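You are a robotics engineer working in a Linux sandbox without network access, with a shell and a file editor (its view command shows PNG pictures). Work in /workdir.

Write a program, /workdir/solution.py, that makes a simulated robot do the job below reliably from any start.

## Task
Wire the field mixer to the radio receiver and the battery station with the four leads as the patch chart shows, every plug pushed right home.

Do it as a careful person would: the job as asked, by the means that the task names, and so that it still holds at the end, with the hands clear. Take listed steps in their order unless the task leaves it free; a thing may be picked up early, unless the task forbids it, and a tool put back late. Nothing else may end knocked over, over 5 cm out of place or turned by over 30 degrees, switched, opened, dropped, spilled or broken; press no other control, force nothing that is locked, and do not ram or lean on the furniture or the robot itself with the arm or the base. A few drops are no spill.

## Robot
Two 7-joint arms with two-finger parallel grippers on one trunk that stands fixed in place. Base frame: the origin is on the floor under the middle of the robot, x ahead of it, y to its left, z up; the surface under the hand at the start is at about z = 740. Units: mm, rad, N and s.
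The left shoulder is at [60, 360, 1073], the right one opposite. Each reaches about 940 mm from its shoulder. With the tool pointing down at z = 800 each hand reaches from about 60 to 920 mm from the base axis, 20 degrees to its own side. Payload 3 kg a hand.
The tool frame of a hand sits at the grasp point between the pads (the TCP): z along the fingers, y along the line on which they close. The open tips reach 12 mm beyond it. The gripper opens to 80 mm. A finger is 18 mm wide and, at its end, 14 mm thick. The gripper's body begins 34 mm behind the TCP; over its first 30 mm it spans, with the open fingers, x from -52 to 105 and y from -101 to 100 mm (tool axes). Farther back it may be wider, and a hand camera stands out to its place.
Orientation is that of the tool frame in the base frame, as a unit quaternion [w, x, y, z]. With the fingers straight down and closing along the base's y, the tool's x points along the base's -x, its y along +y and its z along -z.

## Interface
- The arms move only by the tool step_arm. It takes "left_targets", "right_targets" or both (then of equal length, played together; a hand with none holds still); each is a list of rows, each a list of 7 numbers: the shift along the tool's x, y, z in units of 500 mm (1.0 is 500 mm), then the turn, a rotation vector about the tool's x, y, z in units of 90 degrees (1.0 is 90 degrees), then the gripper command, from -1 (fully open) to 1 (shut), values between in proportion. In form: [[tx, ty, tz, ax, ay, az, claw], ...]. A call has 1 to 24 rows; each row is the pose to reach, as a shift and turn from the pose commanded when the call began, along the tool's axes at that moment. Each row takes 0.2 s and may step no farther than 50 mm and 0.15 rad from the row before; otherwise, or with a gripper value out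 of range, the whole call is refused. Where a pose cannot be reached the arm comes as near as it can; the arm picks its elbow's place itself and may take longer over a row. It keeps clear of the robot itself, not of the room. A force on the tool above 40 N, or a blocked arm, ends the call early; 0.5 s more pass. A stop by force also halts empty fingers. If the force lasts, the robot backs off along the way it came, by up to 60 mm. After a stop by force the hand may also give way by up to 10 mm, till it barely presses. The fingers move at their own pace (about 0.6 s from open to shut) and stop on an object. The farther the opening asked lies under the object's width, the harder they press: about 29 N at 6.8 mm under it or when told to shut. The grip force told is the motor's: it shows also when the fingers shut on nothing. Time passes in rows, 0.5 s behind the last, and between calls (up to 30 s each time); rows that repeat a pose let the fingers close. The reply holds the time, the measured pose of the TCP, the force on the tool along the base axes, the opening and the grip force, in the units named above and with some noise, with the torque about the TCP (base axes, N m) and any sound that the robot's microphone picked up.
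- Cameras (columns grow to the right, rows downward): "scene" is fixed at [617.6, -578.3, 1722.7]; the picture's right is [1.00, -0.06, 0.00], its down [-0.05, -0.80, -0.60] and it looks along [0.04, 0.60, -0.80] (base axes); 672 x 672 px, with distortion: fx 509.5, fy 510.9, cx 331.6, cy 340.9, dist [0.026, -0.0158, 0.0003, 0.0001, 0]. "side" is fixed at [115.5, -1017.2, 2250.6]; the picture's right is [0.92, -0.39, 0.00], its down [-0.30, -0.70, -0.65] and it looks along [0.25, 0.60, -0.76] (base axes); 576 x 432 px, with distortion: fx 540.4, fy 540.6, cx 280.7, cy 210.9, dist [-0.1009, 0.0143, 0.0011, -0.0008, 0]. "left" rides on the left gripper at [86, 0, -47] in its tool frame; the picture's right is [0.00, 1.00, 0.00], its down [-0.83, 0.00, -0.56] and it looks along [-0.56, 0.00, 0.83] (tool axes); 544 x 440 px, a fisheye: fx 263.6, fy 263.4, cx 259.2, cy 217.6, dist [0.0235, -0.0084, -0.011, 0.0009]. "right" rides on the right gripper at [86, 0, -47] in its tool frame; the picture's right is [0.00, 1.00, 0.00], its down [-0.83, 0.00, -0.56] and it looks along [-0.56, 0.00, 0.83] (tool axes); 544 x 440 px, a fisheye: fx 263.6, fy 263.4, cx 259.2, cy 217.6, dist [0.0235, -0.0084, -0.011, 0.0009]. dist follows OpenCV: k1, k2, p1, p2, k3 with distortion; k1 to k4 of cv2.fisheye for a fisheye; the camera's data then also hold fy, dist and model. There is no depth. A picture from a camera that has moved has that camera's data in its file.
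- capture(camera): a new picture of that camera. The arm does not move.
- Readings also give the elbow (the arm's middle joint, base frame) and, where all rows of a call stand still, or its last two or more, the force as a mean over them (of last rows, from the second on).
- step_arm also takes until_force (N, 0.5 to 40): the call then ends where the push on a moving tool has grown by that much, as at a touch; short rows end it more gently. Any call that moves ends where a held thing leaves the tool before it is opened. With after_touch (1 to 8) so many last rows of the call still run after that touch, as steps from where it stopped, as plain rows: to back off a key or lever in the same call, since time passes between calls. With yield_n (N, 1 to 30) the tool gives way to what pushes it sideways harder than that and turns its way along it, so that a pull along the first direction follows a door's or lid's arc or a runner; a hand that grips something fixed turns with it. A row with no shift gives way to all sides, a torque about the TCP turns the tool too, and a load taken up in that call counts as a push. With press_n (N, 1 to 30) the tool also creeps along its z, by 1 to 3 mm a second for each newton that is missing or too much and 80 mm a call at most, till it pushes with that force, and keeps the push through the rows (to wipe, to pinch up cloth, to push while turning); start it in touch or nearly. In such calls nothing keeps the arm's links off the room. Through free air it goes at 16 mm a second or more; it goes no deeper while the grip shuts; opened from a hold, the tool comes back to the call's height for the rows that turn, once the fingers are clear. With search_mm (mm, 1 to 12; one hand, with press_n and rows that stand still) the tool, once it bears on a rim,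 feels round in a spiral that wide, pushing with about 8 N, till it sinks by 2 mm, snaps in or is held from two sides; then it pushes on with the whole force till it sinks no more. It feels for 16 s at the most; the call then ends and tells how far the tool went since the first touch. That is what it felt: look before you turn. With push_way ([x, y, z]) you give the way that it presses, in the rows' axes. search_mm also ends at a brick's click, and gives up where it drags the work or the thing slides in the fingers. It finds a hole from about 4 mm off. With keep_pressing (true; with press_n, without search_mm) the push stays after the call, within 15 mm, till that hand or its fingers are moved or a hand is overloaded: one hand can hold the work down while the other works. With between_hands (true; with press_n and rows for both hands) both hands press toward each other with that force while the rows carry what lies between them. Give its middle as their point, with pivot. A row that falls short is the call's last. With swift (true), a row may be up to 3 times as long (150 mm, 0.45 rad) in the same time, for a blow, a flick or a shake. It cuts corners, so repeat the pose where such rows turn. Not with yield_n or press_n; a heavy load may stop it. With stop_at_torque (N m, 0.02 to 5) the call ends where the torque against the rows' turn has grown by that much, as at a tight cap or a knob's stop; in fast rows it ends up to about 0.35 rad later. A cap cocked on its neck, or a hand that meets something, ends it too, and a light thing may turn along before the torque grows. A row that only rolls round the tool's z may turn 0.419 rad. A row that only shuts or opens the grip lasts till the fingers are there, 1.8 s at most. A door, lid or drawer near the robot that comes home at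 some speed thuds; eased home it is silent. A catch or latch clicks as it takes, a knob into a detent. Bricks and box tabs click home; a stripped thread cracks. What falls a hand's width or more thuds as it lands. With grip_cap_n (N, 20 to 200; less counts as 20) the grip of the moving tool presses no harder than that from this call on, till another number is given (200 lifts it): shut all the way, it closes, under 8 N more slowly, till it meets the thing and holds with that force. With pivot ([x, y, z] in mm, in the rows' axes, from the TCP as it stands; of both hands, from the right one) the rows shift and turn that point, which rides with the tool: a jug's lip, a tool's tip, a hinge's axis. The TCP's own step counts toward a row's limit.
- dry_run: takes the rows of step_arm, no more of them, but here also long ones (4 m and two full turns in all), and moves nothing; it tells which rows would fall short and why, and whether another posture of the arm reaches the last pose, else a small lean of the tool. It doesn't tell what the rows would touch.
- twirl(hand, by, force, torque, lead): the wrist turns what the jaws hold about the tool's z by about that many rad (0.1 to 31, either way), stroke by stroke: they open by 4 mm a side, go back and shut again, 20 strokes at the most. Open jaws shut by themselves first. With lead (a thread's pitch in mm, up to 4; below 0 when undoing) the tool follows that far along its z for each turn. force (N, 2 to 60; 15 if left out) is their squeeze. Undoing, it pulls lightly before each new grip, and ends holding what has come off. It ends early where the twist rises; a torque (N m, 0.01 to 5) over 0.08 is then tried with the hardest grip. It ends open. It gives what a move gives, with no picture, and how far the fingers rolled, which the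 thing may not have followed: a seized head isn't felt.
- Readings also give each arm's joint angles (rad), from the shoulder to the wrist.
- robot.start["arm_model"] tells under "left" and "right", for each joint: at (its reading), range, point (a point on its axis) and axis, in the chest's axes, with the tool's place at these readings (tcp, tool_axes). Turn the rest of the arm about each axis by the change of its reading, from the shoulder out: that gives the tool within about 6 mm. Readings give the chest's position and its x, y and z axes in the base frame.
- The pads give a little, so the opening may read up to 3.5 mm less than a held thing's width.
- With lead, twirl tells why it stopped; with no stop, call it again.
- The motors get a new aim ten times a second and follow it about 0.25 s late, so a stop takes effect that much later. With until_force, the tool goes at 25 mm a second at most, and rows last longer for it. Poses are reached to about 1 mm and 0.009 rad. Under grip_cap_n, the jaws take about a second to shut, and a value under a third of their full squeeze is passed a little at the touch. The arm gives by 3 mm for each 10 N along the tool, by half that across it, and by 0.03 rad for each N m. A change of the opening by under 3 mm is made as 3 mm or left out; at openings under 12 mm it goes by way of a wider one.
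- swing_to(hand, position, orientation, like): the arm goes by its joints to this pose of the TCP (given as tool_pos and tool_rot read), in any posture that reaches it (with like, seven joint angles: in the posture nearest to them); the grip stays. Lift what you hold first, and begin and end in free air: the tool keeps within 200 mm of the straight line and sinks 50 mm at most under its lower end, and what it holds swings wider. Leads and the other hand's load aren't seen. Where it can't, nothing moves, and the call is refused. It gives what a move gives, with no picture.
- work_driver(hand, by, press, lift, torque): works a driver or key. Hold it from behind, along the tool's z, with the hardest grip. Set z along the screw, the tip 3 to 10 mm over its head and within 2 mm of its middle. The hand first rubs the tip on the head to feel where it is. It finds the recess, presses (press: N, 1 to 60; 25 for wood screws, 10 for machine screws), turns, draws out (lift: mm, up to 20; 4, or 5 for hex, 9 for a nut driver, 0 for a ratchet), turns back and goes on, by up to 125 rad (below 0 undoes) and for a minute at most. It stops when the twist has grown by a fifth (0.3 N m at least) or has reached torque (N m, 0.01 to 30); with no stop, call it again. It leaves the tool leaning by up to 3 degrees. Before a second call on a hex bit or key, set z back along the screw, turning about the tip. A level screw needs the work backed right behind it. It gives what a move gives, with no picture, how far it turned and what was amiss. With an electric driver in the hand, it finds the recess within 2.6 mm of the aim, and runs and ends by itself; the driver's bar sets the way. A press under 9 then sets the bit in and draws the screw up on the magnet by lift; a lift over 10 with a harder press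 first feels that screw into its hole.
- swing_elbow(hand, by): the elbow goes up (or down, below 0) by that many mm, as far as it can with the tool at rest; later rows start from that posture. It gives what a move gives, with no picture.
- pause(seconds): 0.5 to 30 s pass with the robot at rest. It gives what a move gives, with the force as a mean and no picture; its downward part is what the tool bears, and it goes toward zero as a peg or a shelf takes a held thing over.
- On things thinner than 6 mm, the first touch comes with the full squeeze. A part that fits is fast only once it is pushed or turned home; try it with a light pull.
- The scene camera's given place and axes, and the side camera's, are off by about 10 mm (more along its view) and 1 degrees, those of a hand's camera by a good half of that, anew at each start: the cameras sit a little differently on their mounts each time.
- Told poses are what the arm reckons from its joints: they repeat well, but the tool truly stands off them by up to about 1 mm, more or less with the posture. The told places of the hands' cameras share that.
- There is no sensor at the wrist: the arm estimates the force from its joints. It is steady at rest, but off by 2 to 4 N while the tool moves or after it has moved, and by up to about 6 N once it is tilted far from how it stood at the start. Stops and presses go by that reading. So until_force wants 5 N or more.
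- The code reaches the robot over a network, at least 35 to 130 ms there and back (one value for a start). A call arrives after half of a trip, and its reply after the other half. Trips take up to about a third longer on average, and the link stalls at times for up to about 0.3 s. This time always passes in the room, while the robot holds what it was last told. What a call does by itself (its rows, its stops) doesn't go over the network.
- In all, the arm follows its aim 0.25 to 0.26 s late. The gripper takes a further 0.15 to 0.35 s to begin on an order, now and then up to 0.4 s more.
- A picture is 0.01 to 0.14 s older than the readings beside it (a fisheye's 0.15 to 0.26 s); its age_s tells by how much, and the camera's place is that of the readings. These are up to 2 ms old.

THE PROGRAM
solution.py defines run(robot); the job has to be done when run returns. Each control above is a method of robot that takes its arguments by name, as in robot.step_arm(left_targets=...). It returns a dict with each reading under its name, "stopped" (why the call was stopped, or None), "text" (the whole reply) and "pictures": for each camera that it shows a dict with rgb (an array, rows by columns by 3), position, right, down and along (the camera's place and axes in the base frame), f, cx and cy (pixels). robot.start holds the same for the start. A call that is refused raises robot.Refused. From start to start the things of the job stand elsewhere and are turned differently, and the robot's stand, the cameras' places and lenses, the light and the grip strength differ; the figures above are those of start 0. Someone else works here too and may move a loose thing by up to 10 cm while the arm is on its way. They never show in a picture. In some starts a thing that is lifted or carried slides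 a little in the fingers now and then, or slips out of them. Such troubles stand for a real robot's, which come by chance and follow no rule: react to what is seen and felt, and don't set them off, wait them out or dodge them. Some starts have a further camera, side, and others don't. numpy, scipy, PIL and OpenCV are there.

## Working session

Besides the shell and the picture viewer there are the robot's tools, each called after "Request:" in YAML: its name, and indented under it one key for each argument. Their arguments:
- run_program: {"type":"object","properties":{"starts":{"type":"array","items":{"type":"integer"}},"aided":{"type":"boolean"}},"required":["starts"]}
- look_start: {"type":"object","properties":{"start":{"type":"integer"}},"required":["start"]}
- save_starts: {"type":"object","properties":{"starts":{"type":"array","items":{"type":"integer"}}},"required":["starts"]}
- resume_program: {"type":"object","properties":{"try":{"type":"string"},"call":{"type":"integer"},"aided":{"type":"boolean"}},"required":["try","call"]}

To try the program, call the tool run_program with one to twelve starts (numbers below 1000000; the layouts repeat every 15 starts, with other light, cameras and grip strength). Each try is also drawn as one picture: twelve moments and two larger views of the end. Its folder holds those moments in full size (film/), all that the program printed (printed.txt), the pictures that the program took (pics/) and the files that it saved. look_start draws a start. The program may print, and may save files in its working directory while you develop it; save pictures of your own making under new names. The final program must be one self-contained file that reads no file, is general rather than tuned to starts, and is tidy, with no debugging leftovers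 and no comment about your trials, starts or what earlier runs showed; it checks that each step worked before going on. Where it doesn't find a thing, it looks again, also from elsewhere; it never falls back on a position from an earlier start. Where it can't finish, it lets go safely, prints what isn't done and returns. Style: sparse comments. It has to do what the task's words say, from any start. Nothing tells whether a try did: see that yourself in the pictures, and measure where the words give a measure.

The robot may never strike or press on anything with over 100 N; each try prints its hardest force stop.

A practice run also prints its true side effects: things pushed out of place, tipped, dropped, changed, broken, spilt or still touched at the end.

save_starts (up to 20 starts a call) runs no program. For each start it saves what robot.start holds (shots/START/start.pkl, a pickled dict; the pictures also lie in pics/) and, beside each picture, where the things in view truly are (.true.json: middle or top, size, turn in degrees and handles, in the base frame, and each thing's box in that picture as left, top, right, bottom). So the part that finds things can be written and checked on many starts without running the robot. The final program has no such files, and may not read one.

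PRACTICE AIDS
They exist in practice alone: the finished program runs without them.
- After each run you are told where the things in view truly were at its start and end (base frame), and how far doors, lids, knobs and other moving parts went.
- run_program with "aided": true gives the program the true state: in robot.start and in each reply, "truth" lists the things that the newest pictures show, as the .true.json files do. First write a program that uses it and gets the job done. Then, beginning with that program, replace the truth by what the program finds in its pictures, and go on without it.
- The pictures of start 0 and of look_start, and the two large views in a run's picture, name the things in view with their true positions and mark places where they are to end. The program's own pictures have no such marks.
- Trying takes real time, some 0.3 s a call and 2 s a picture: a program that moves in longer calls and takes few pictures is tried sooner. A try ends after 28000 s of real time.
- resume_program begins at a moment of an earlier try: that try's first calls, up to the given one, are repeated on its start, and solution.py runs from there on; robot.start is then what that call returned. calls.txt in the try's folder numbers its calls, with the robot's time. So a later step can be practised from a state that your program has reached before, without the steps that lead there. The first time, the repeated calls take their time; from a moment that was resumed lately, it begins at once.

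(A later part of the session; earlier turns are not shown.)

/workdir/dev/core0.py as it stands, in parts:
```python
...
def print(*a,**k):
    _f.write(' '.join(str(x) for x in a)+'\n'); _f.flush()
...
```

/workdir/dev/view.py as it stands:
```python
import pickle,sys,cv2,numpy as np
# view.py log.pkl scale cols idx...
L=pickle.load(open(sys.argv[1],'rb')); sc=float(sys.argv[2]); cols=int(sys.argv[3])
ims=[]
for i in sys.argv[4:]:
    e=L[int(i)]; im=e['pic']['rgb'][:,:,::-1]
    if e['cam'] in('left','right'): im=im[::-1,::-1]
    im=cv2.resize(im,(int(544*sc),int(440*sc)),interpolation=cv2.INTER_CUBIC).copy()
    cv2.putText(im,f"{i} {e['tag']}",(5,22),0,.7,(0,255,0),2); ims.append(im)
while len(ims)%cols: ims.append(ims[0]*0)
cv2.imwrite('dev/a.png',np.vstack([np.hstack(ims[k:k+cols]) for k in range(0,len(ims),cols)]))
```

View /workdir/start0/pics/000_scene.png

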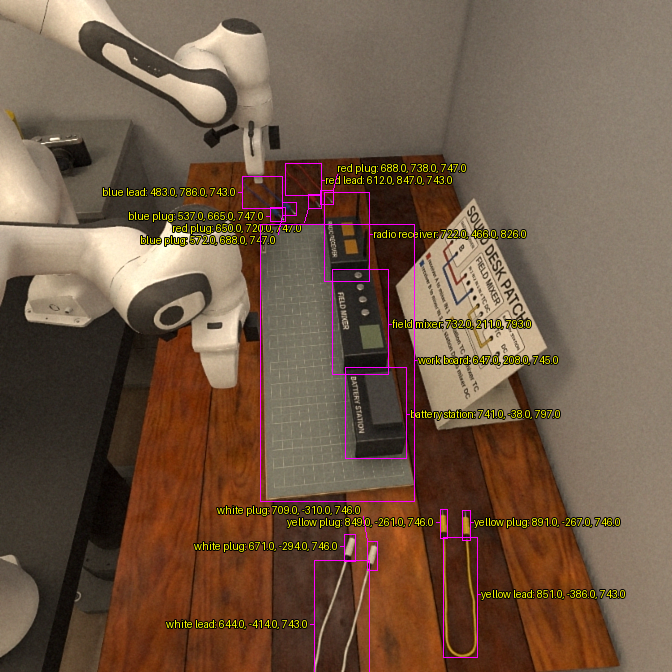

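```bash
cd /workdir; python dev/top.py; python - <<'E'
import pickle,json
L=pickle.load(open('runs/003_start0/log.pkl','rb'))
print([(i,e['tag'],e['cam']) for i,e in enumerate(L)])
L=pickle.load(open('runs/002_start0/log.pkl','rb'))
print([(i,e['tag'],e['cam']) for i,e in enumerate(L)])
print(L[1]['truth'])
E
ls shots/0 shots/0/pics
```

```text
[(0, 'cal', 'left'), (1, 'cal', 'left'), (2, 'cal', 'left'), (3, 'cal', 'left'), (4, 'cal', 'left'), (5, 'cal', 'left'), (6, 'cal', 'left'), (7, 'cal', 'left'), (8, 'above', 'left'), (9, 'near', 'left'), (10, 'down', 'left'), (11, 'gripped', 'left'), (12, 'lifted', 'left'), (13, 'l1', 'scene'), (14, 'carry', 'left'), (15, 'l2', 'scene'), (16, 'carry', 'left'), (17, 'l3', 'scene'), (18, 'front', 'left'), (19, 'l4', 'scene')]
[(0, '', 'left'), (1, '', 'left'), (2, '', 'left'), (3, '', 'left'), (4, '', 'left'), (5, '', 'left'), (6, '', 'left'), (7, '', 'left'), (8, '', 'scene'), (9, '', 'side'), (10, '', 'left'), (11, '', 'left'), (12, '', 'right'), (13, '', 'right'), (14, '', 'right'), (15, '', 'scene'), (16, '', 'right'), (17, '', 'right'), (18, '', 'right')]
shots/0:
pics
start.pkl

shots/0/pics:
000_left.json
000_left.png
000_left.true.json
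000_right.json
000_right.png
000_right.true.json
000_scene.json
000_scene.png
000_scene.true.json
000_side.json
000_side.png
000_side.true.jsonTraceback (most recent call last):
  File "<stdin>", line 6, in <module>
KeyError: 'truth'
```

View /workdir/dev/a.png

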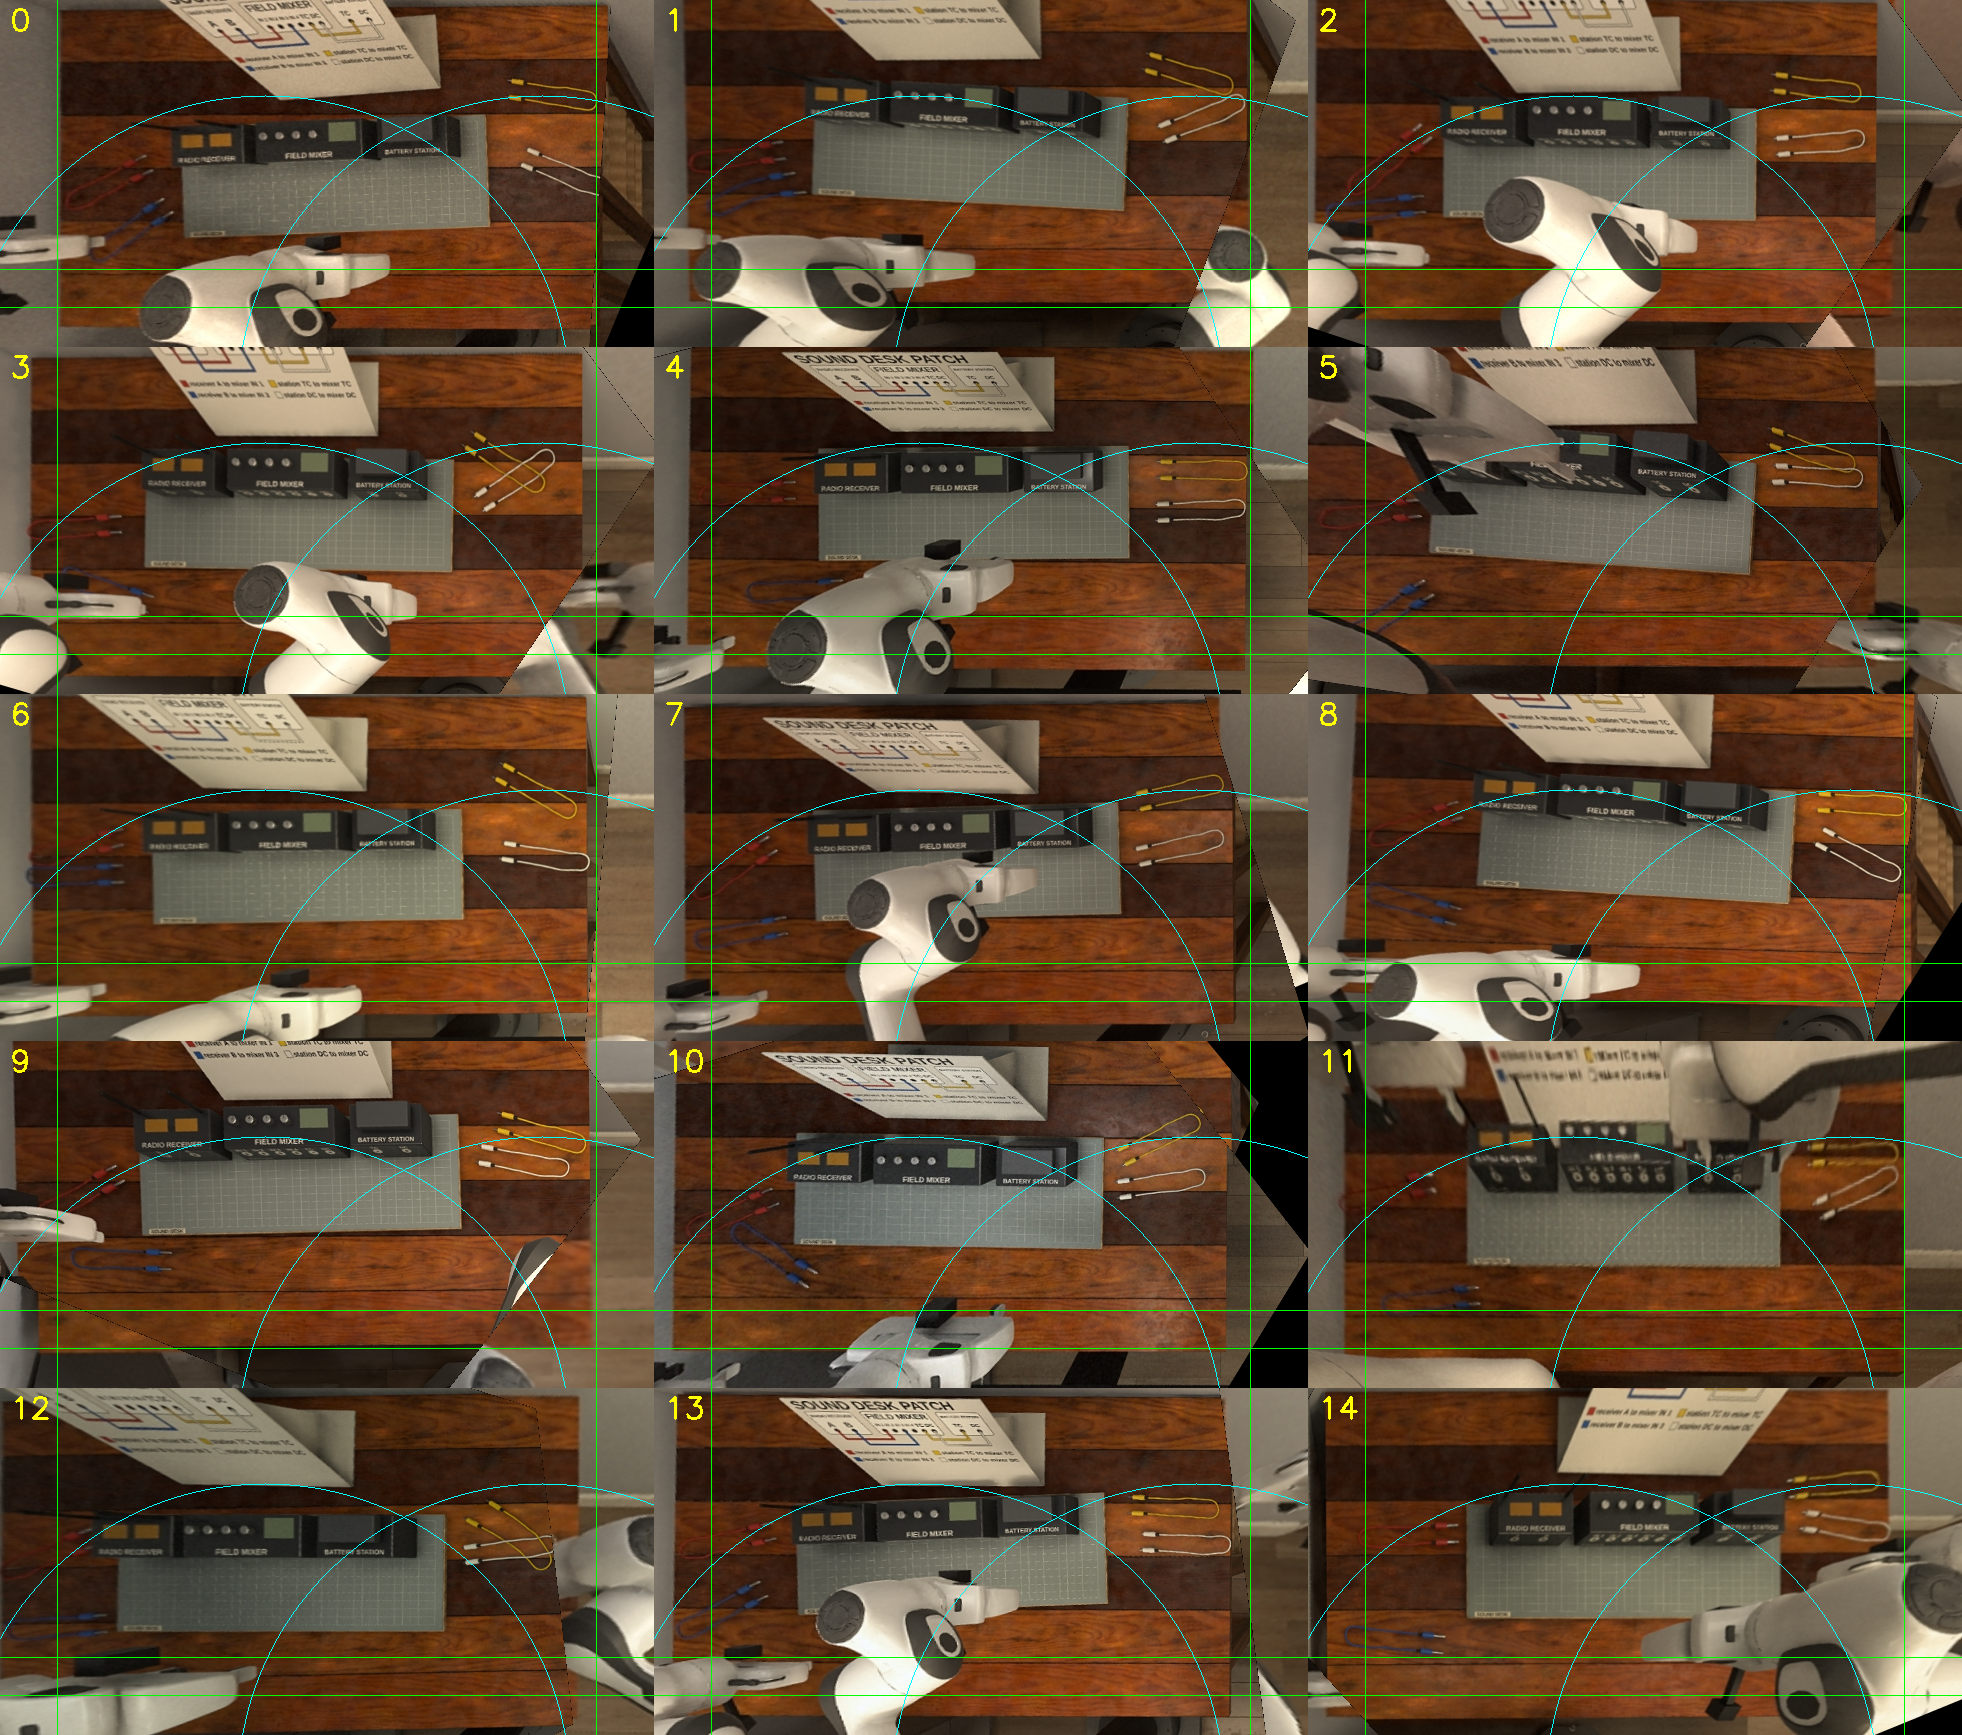

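```bash
cd /workdir; python dev/view.py runs/003_start0/log.pkl 1 3 0 8 9 10 11 12 14 16 18; cp dev/a.png dev/b.png; python dev/view.py runs/002_start0/log.pkl 1 3 0 1 2 12 13 14 16 17 18; cat shots/0/pics/000_scene.true.json | head -c 2500
```

```text
{"time_s": 0.0, "things": [{"name": "red lead", "centre": [612.0, 847.0, 743.0], "corners": [[563.0, 915.0, 742.0], [636.0, 750.0, 747.0], [673.0, 768.0, 747.0], [593.0, 925.0, 742.0]], "top_z": 747.0, "box": [285, 163, 321, 195]}, {"name": "red plug", "centre": [650.0, 720.0, 747.0], "size": [14.0, 14.0, 70.0], "yaw": 24.0, "tilt": 90, "foot_top_z": [740.0, 754.0], "box": [308, 194, 321, 208]}, {"name": "red plug", "centre": [688.0, 738.0, 747.0], "size": [14.0, 14.0, 70.0], "yaw": 24.0, "tilt": 90, "foot_top_z": [740.0, 754.0], "box": [320, 190, 333, 204]}, {"name": "blue lead", "centre": [483.0, 786.0, 743.0], "corners": [[425.0, 842.0, 742.0], [519.0, 692.0, 747.0], [554.0, 715.0, 747.0], [455.0, 864.0, 742.0]], "top_z": 747.0, "box": [242, 176, 282, 208]}, {"name": "blue plug", "centre": [537.0, 665.0, 747.0], "size": [14.0, 14.0, 70.0], "yaw": 32.0, "tilt": 90, "foot_top_z": [740.0, 754.0], "box": [270, 207, 285, 221]}, {"name": "blue plug", "centre": [572.0, 688.0, 747.0], "size": [14.0, 14.0, 70.0], "yaw": 32.0, "tilt": 90, "foot_top_z": [740.0, 754.0], "box": [282, 202, 296, 215]}, {"name": "yellow lead", "centre": [851.0, -386.0, 743.0], "corners": [[821.0, -462.0, 742.0], [857.0, -466.0, 742.0], [887.0, -292.0, 746.0], [845.0, -286.0, 746.0]], "top_z": 746.0, "box": [443, 537, 477, 657]}, {"name": "yellow plug", "centre": [849.0, -261.0, 746.0], "size": [12.0, 12.0, 54.0], "yaw": 173.0, "tilt": 90, "foot_top_z": [740.0, 752.0], "box": [440, 509, 447, 538]}, {"name": "yellow plug", "centre": [891.0, -267.0, 746.0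], "size": [12.0, 12.0, 54.0], "yaw": 173.0, "tilt": 90, "foot_top_z": [740.0, 752.0], "box": [462, 510, 470, 540]}, {"name": "white lead", "centre": [644.0, -414.0, 743.0], "corners": [[599.0, -483.0, 742.0], [627.0, -499.0, 742.0], [701.0, -331.0, 746.0], [662.0, -315.0, 746.0]], "top_z": 746.0, "box": [314, 560, 369, 685]}, {"name": "white plug", "centre": [671.0, -294.0, 746.0], "size": [12.0, 12.0, 50.0], "yaw": 158.0, "tilt": 90, "foot_top_z": [740.0, 752.0], "box": [344, 534, 355, 561]}, {"name": "white plug", "centre": [709.0, -310.0, 746.0], "size": [12.0, 12.0, 50.0], "yaw": 158.0, "tilt": 90, "foot_top_z": [740.0, 752.0], "box": [367, 541, 377, 570]}, {"name": "radio receiver", "centre": [722.0, 466.0, 826.0], "size": [180.0, 98.0, 151.0], "yaw": -88.0, "tilt": 0, "foot_top_z": [751.0, 902.0], "box": [324, 192, 369, 281]}, {"name": "battery station", "centre": [741.0, -38.0, 797.0], "size": [170.0, 98.0, 92.0], "yaw": -88.0, "t
```

View /workdir/dev/b.png

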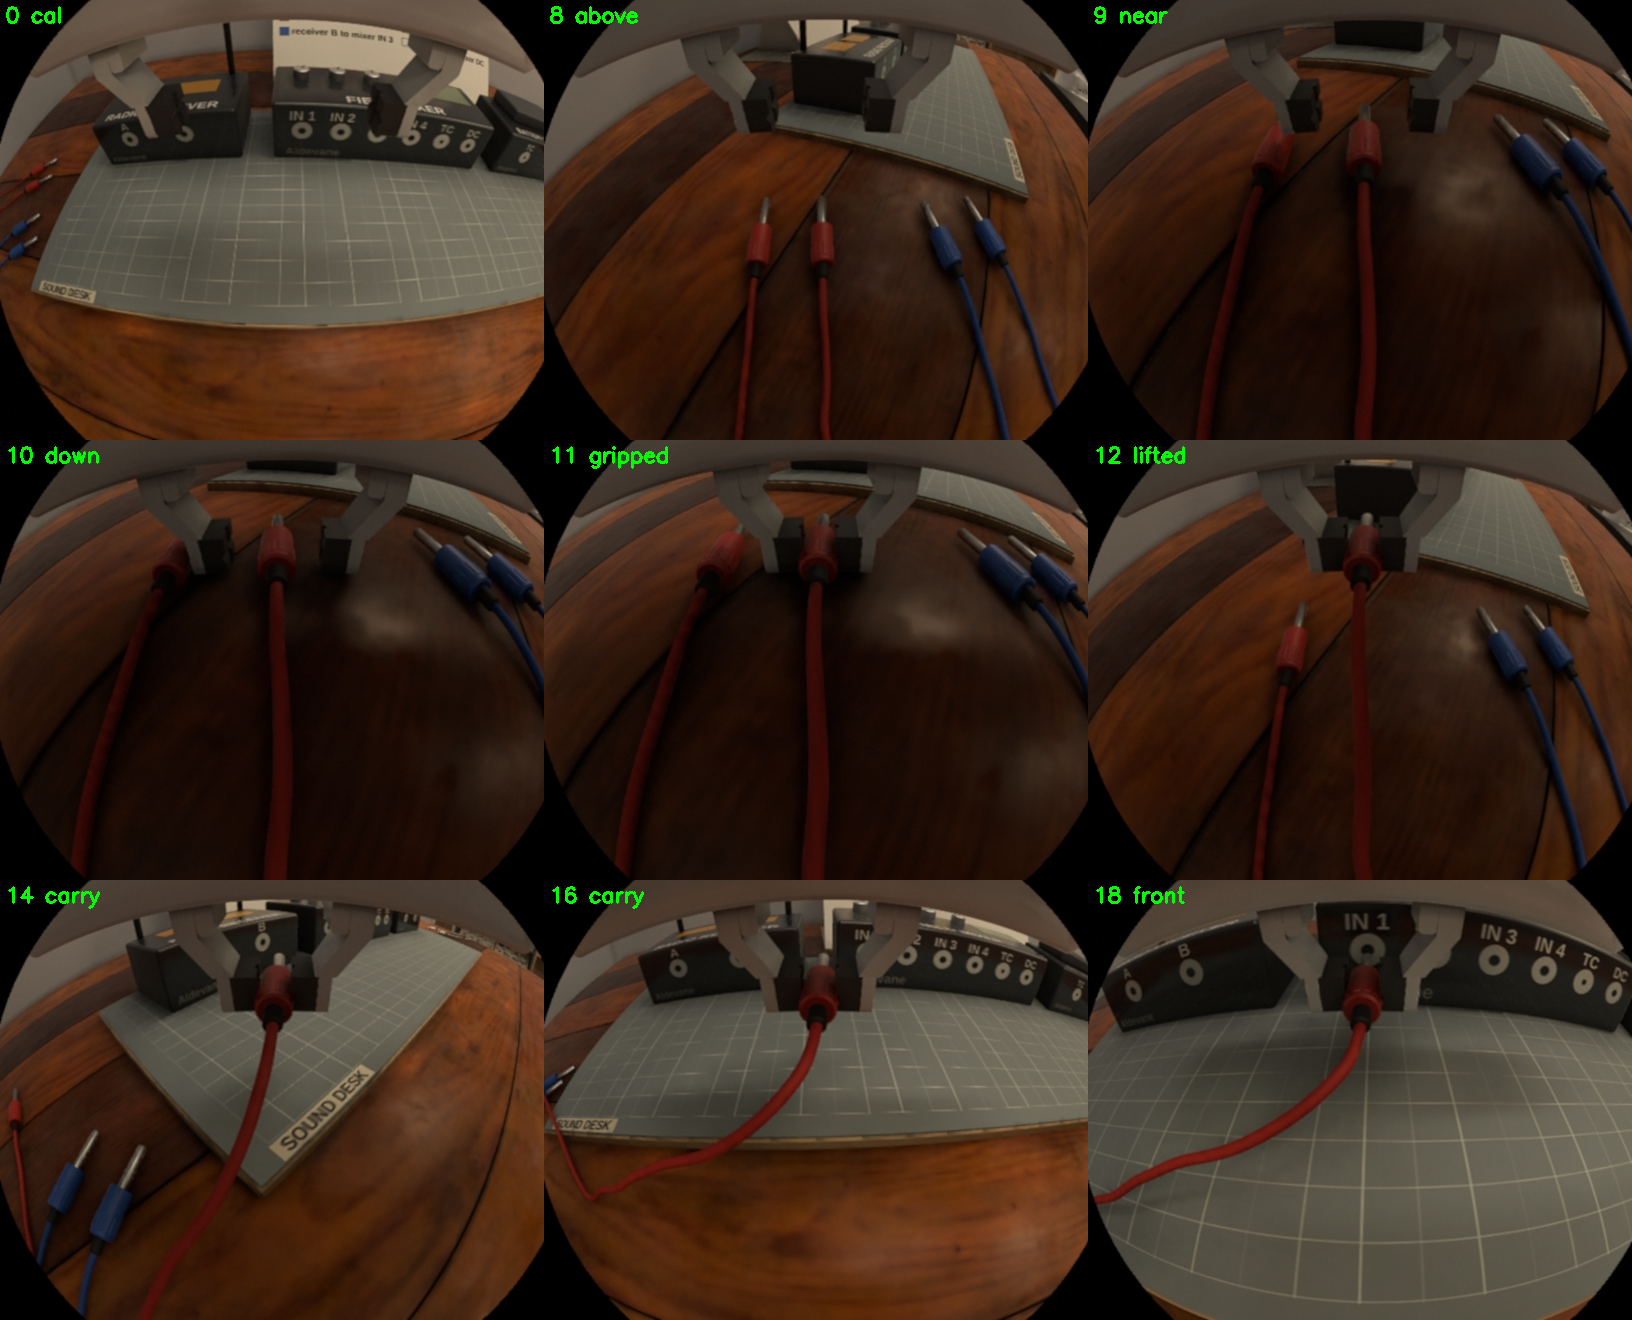

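View /workdir/dev/a.png

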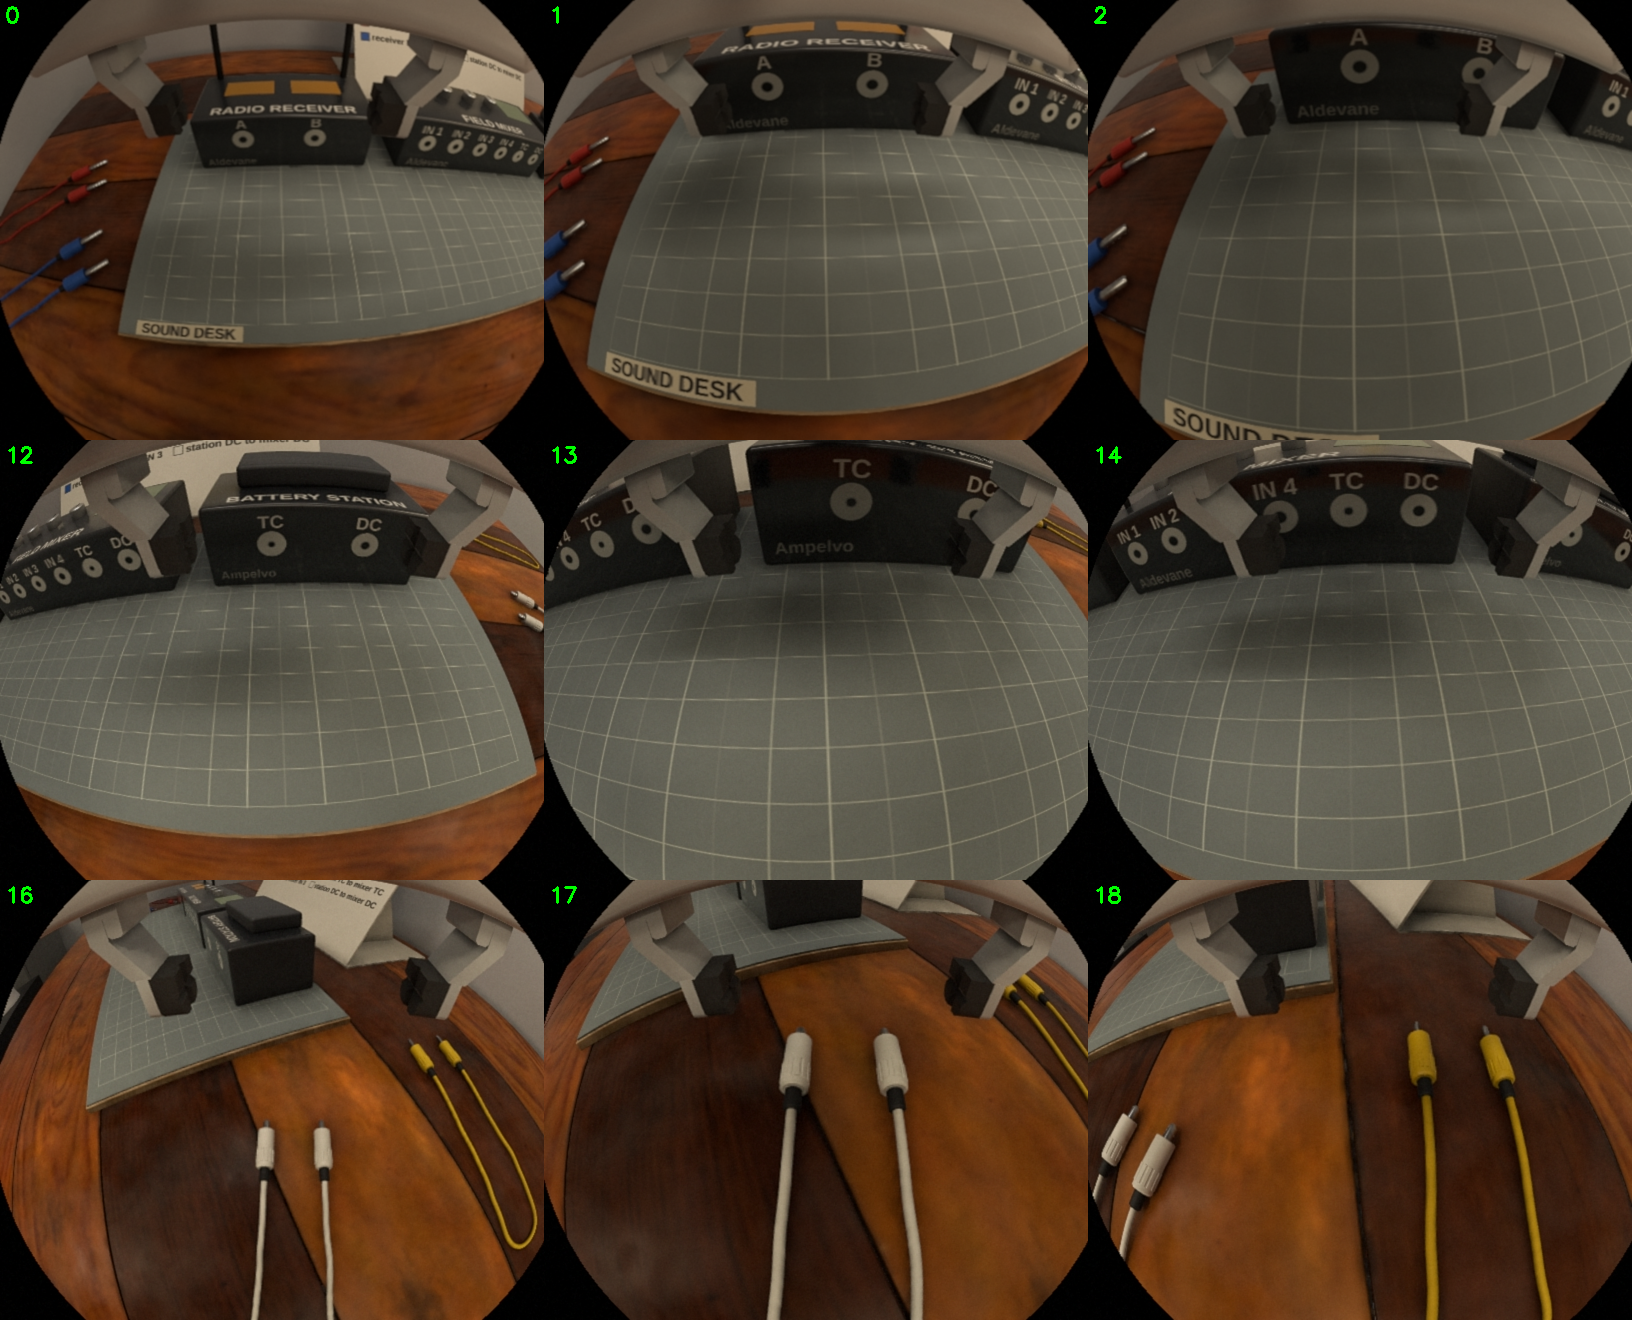

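```bash
cd /workdir; python - <<'E'
import pickle,json,numpy as np,glob
for s in range(15):
    d=pickle.load(open(f'shots/{s}/start.pkl','rb'))
    T={}
    for f in glob.glob(f'shots/{s}/pics/*.true.json'):
        for t in json.load(open(f))['things']: T[(t['name'],tuple(t['centre']))]=t
    r={}
    for (n,c),t in T.items():
        if n.endswith('plug'):
            sh=360 if n[0] in 'rb' else -360
            r.setdefault(n[0],[]).append(int(np.hypot(c[0]-60,c[1]-sh)))
    o=[(t['name'][:5],t['centre'],t.get('yaw'),t.get('size')) for t in T.values() if not t['name'].endswith(('plug','lead','receiver','station','board'))]
    print(s,d['left_tool_pos'],d['right_tool_pos'],d['left_tool_rot'],{k:sorted(v) for k,v in sorted(r.items())},[x[:3] for x in o])
print(o)
print(d['arm_model']['left'])
E
```

```text
0 [519.6, 464.7, 1044.3] [483.2, -40.0, 1018.3] [0.0, 0.0, 1.0, 0.0] {'b': [566, 608], 'r': [691, 732], 'w': [614, 650], 'y': [795, 836]} [('field', [732.0, 211.0, 793.0], -88.0)]
1 [452.3, 449.3, 1081.6] [407.5, -45.2, 1102.6] [-0.001, 0.0, 1.0, 0.0] {'b': [604, 659], 'r': [704, 742], 'w': [666, 706], 'y': [842, 880]} []
2 [385.8, 458.5, 1050.6] [409.1, -36.4, 1110.7] [-0.001, 0.0, 1.0, 0.0] {'b': [602, 637], 'r': [734, 776], 'w': [646, 687], 'y': [807, 847]} []
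3 [407.0, 424.6, 1074.0] [409.4, -33.1, 1053.6] [0.0, 0.0, 1.0, 0.0] {'b': [507, 529], 'r': [705, 740], 'w': [647, 689], 'y': [801, 828]} []
4 [499.2, 456.9, 1103.3] [638.4, -5.3, 1096.5] [0.0, 0.0, 1.0, 0.0] {'b': [431, 469], 'r': [713, 752], 'w': [586, 628], 'y': [694, 736]} [('field', [767.0, 204.0, 793.0], -89.0)]
5 [475.1, 445.7, 1062.4] [514.2, -15.3, 1064.1] [0.0, -0.001, 1.0, 0.0] {'b': [485, 526], 'r': [675, 713], 'w': [689, 728], 'y': [779, 819]} [('field', [741.0, 263.0, 793.0], -93.0)]
6 [421.6, 358.2, 1096.8] [407.8, -49.5, 1064.5] [-0.001, -0.002, 1.0, -0.001] {'b': [660, 696], 'r': [735, 770], 'w': [601, 641], 'y': [808, 843]} []
7 [465.7, 439.8, 1088.6] [692.3, -46.6, 1037.5] [0.001, -0.002, 1.0, -0.001] {'b': [578, 614], 'r': [755, 797], 'w': [626, 668], 'y': [767, 809]} [('field', [763.0, 245.0, 793.0], -89.0)]
8 [405.5, 357.9, 1043.5] [409.1, -34.9, 1062.1] [0.0, 0.001, 1.0, 0.0] {'b': [540, 567], 'r': [759, 800], 'w': [655, 689], 'y': [748, 790]} []
9 [488.5, 387.2, 1121.0] [438.1, -543.1, 1050.1] [0.0, 0.0, 1.0, 0.0] {'b': [496, 532], 'r': [729, 772], 'w': [710, 750], 'y': [785, 824]} []
10 [526.8, 430.0, 1093.3] [635.3, -27.0, 1107.3] [0.0, -0.001, 1.0, 0.0] {'b': [526, 544], 'r': [727, 769], 'w': [670, 712], 'y': [756, 797]} [('field', [808.0, 271.0, 793.0], -91.0)]
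11 [491.1, 431.8, 1076.1] [409.0, -37.2, 1088.7] [0.0, 0.0, 1.0, 0.0] {'b': [445, 482], 'r': [745, 785], 'w': [595, 635], 'y': [729, 771]} [('field', [746.0, 226.0, 793.0], -90.0)]
12 [372.6, 382.7, 1029.8] [516.6, -19.2, 1088.2] [0.0, 0.0, 1.0, 0.0] {'b': [596, 629], 'r': [776, 816], 'w': [631, 668], 'y': [726, 754]} [('field', [731.0, 289.0, 793.0], -91.0)]
13 [452.6, 400.1, 1053.5] [599.5, -36.1, 1116.6] [0.0, -0.001, 1.0, 0.0] {'b': [642, 683], 'r': [759, 799], 'w': [637, 678], 'y': [738, 778]} [('field', [760.0, 276.0, 793.0], -88.0)]
14 [347.6, 396.4, 1118.5] [484.4, 22.4, 1028.5] [0.0, 0.0, 1.0, 0.0] {'b': [521, 548], 'r': [722, 760], 'w': [678, 718], 'y': [767, 809]} [('field', [733.0, 243.0, 793.0], -90.0)]
[('field', [733.0, 243.0, 793.0], -90.0, [260.0, 98.0, 84.0])]
{'at': [-0.08447, -0.87895, -0.03281, 2.69287, -0.02635, 1.32785, -0.09931], 'range': [[-2.86234, 2.86234], [-1.72788, 1.72788], [-2.86234, 2.86234], [0.10472, 3.03687], [-2.86234, 2.86234], [-0.57596, 3.12414], [-3.64774, 2.07694]], 'point': [[60.0, 360.0, 0.0], [60.0, 360.0, 0.0], [-182.5, 339.5, 201.6], [-130.3, 346.6, 265.1], [260.1, 387.6, 252.7], [260.1, 387.6, 252.7], [347.7, 396.3, 145.6]], 'axis': [[0.0, 0.0, -1.0], [-0.0843, 0.9964, 0.0], [0.7674, 0.0649, -0.6379], [-0.1051, 0.9941, -0.0252], [-0.9658, -0.096, 0.2408], [-0.0988, 0.9951, 0.0004], [0.0003, -0.0004, 1.0]], 'slides': [False, False, False, False, False, False, False], 'tcp': [347.6, 396.4, 45.6], 'tool_axes': [[-1.0, 0.0003, 0.0003], [0.0003, 1.0, 0.0004], [-0.0003, 0.0004, -1.0]]}
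```

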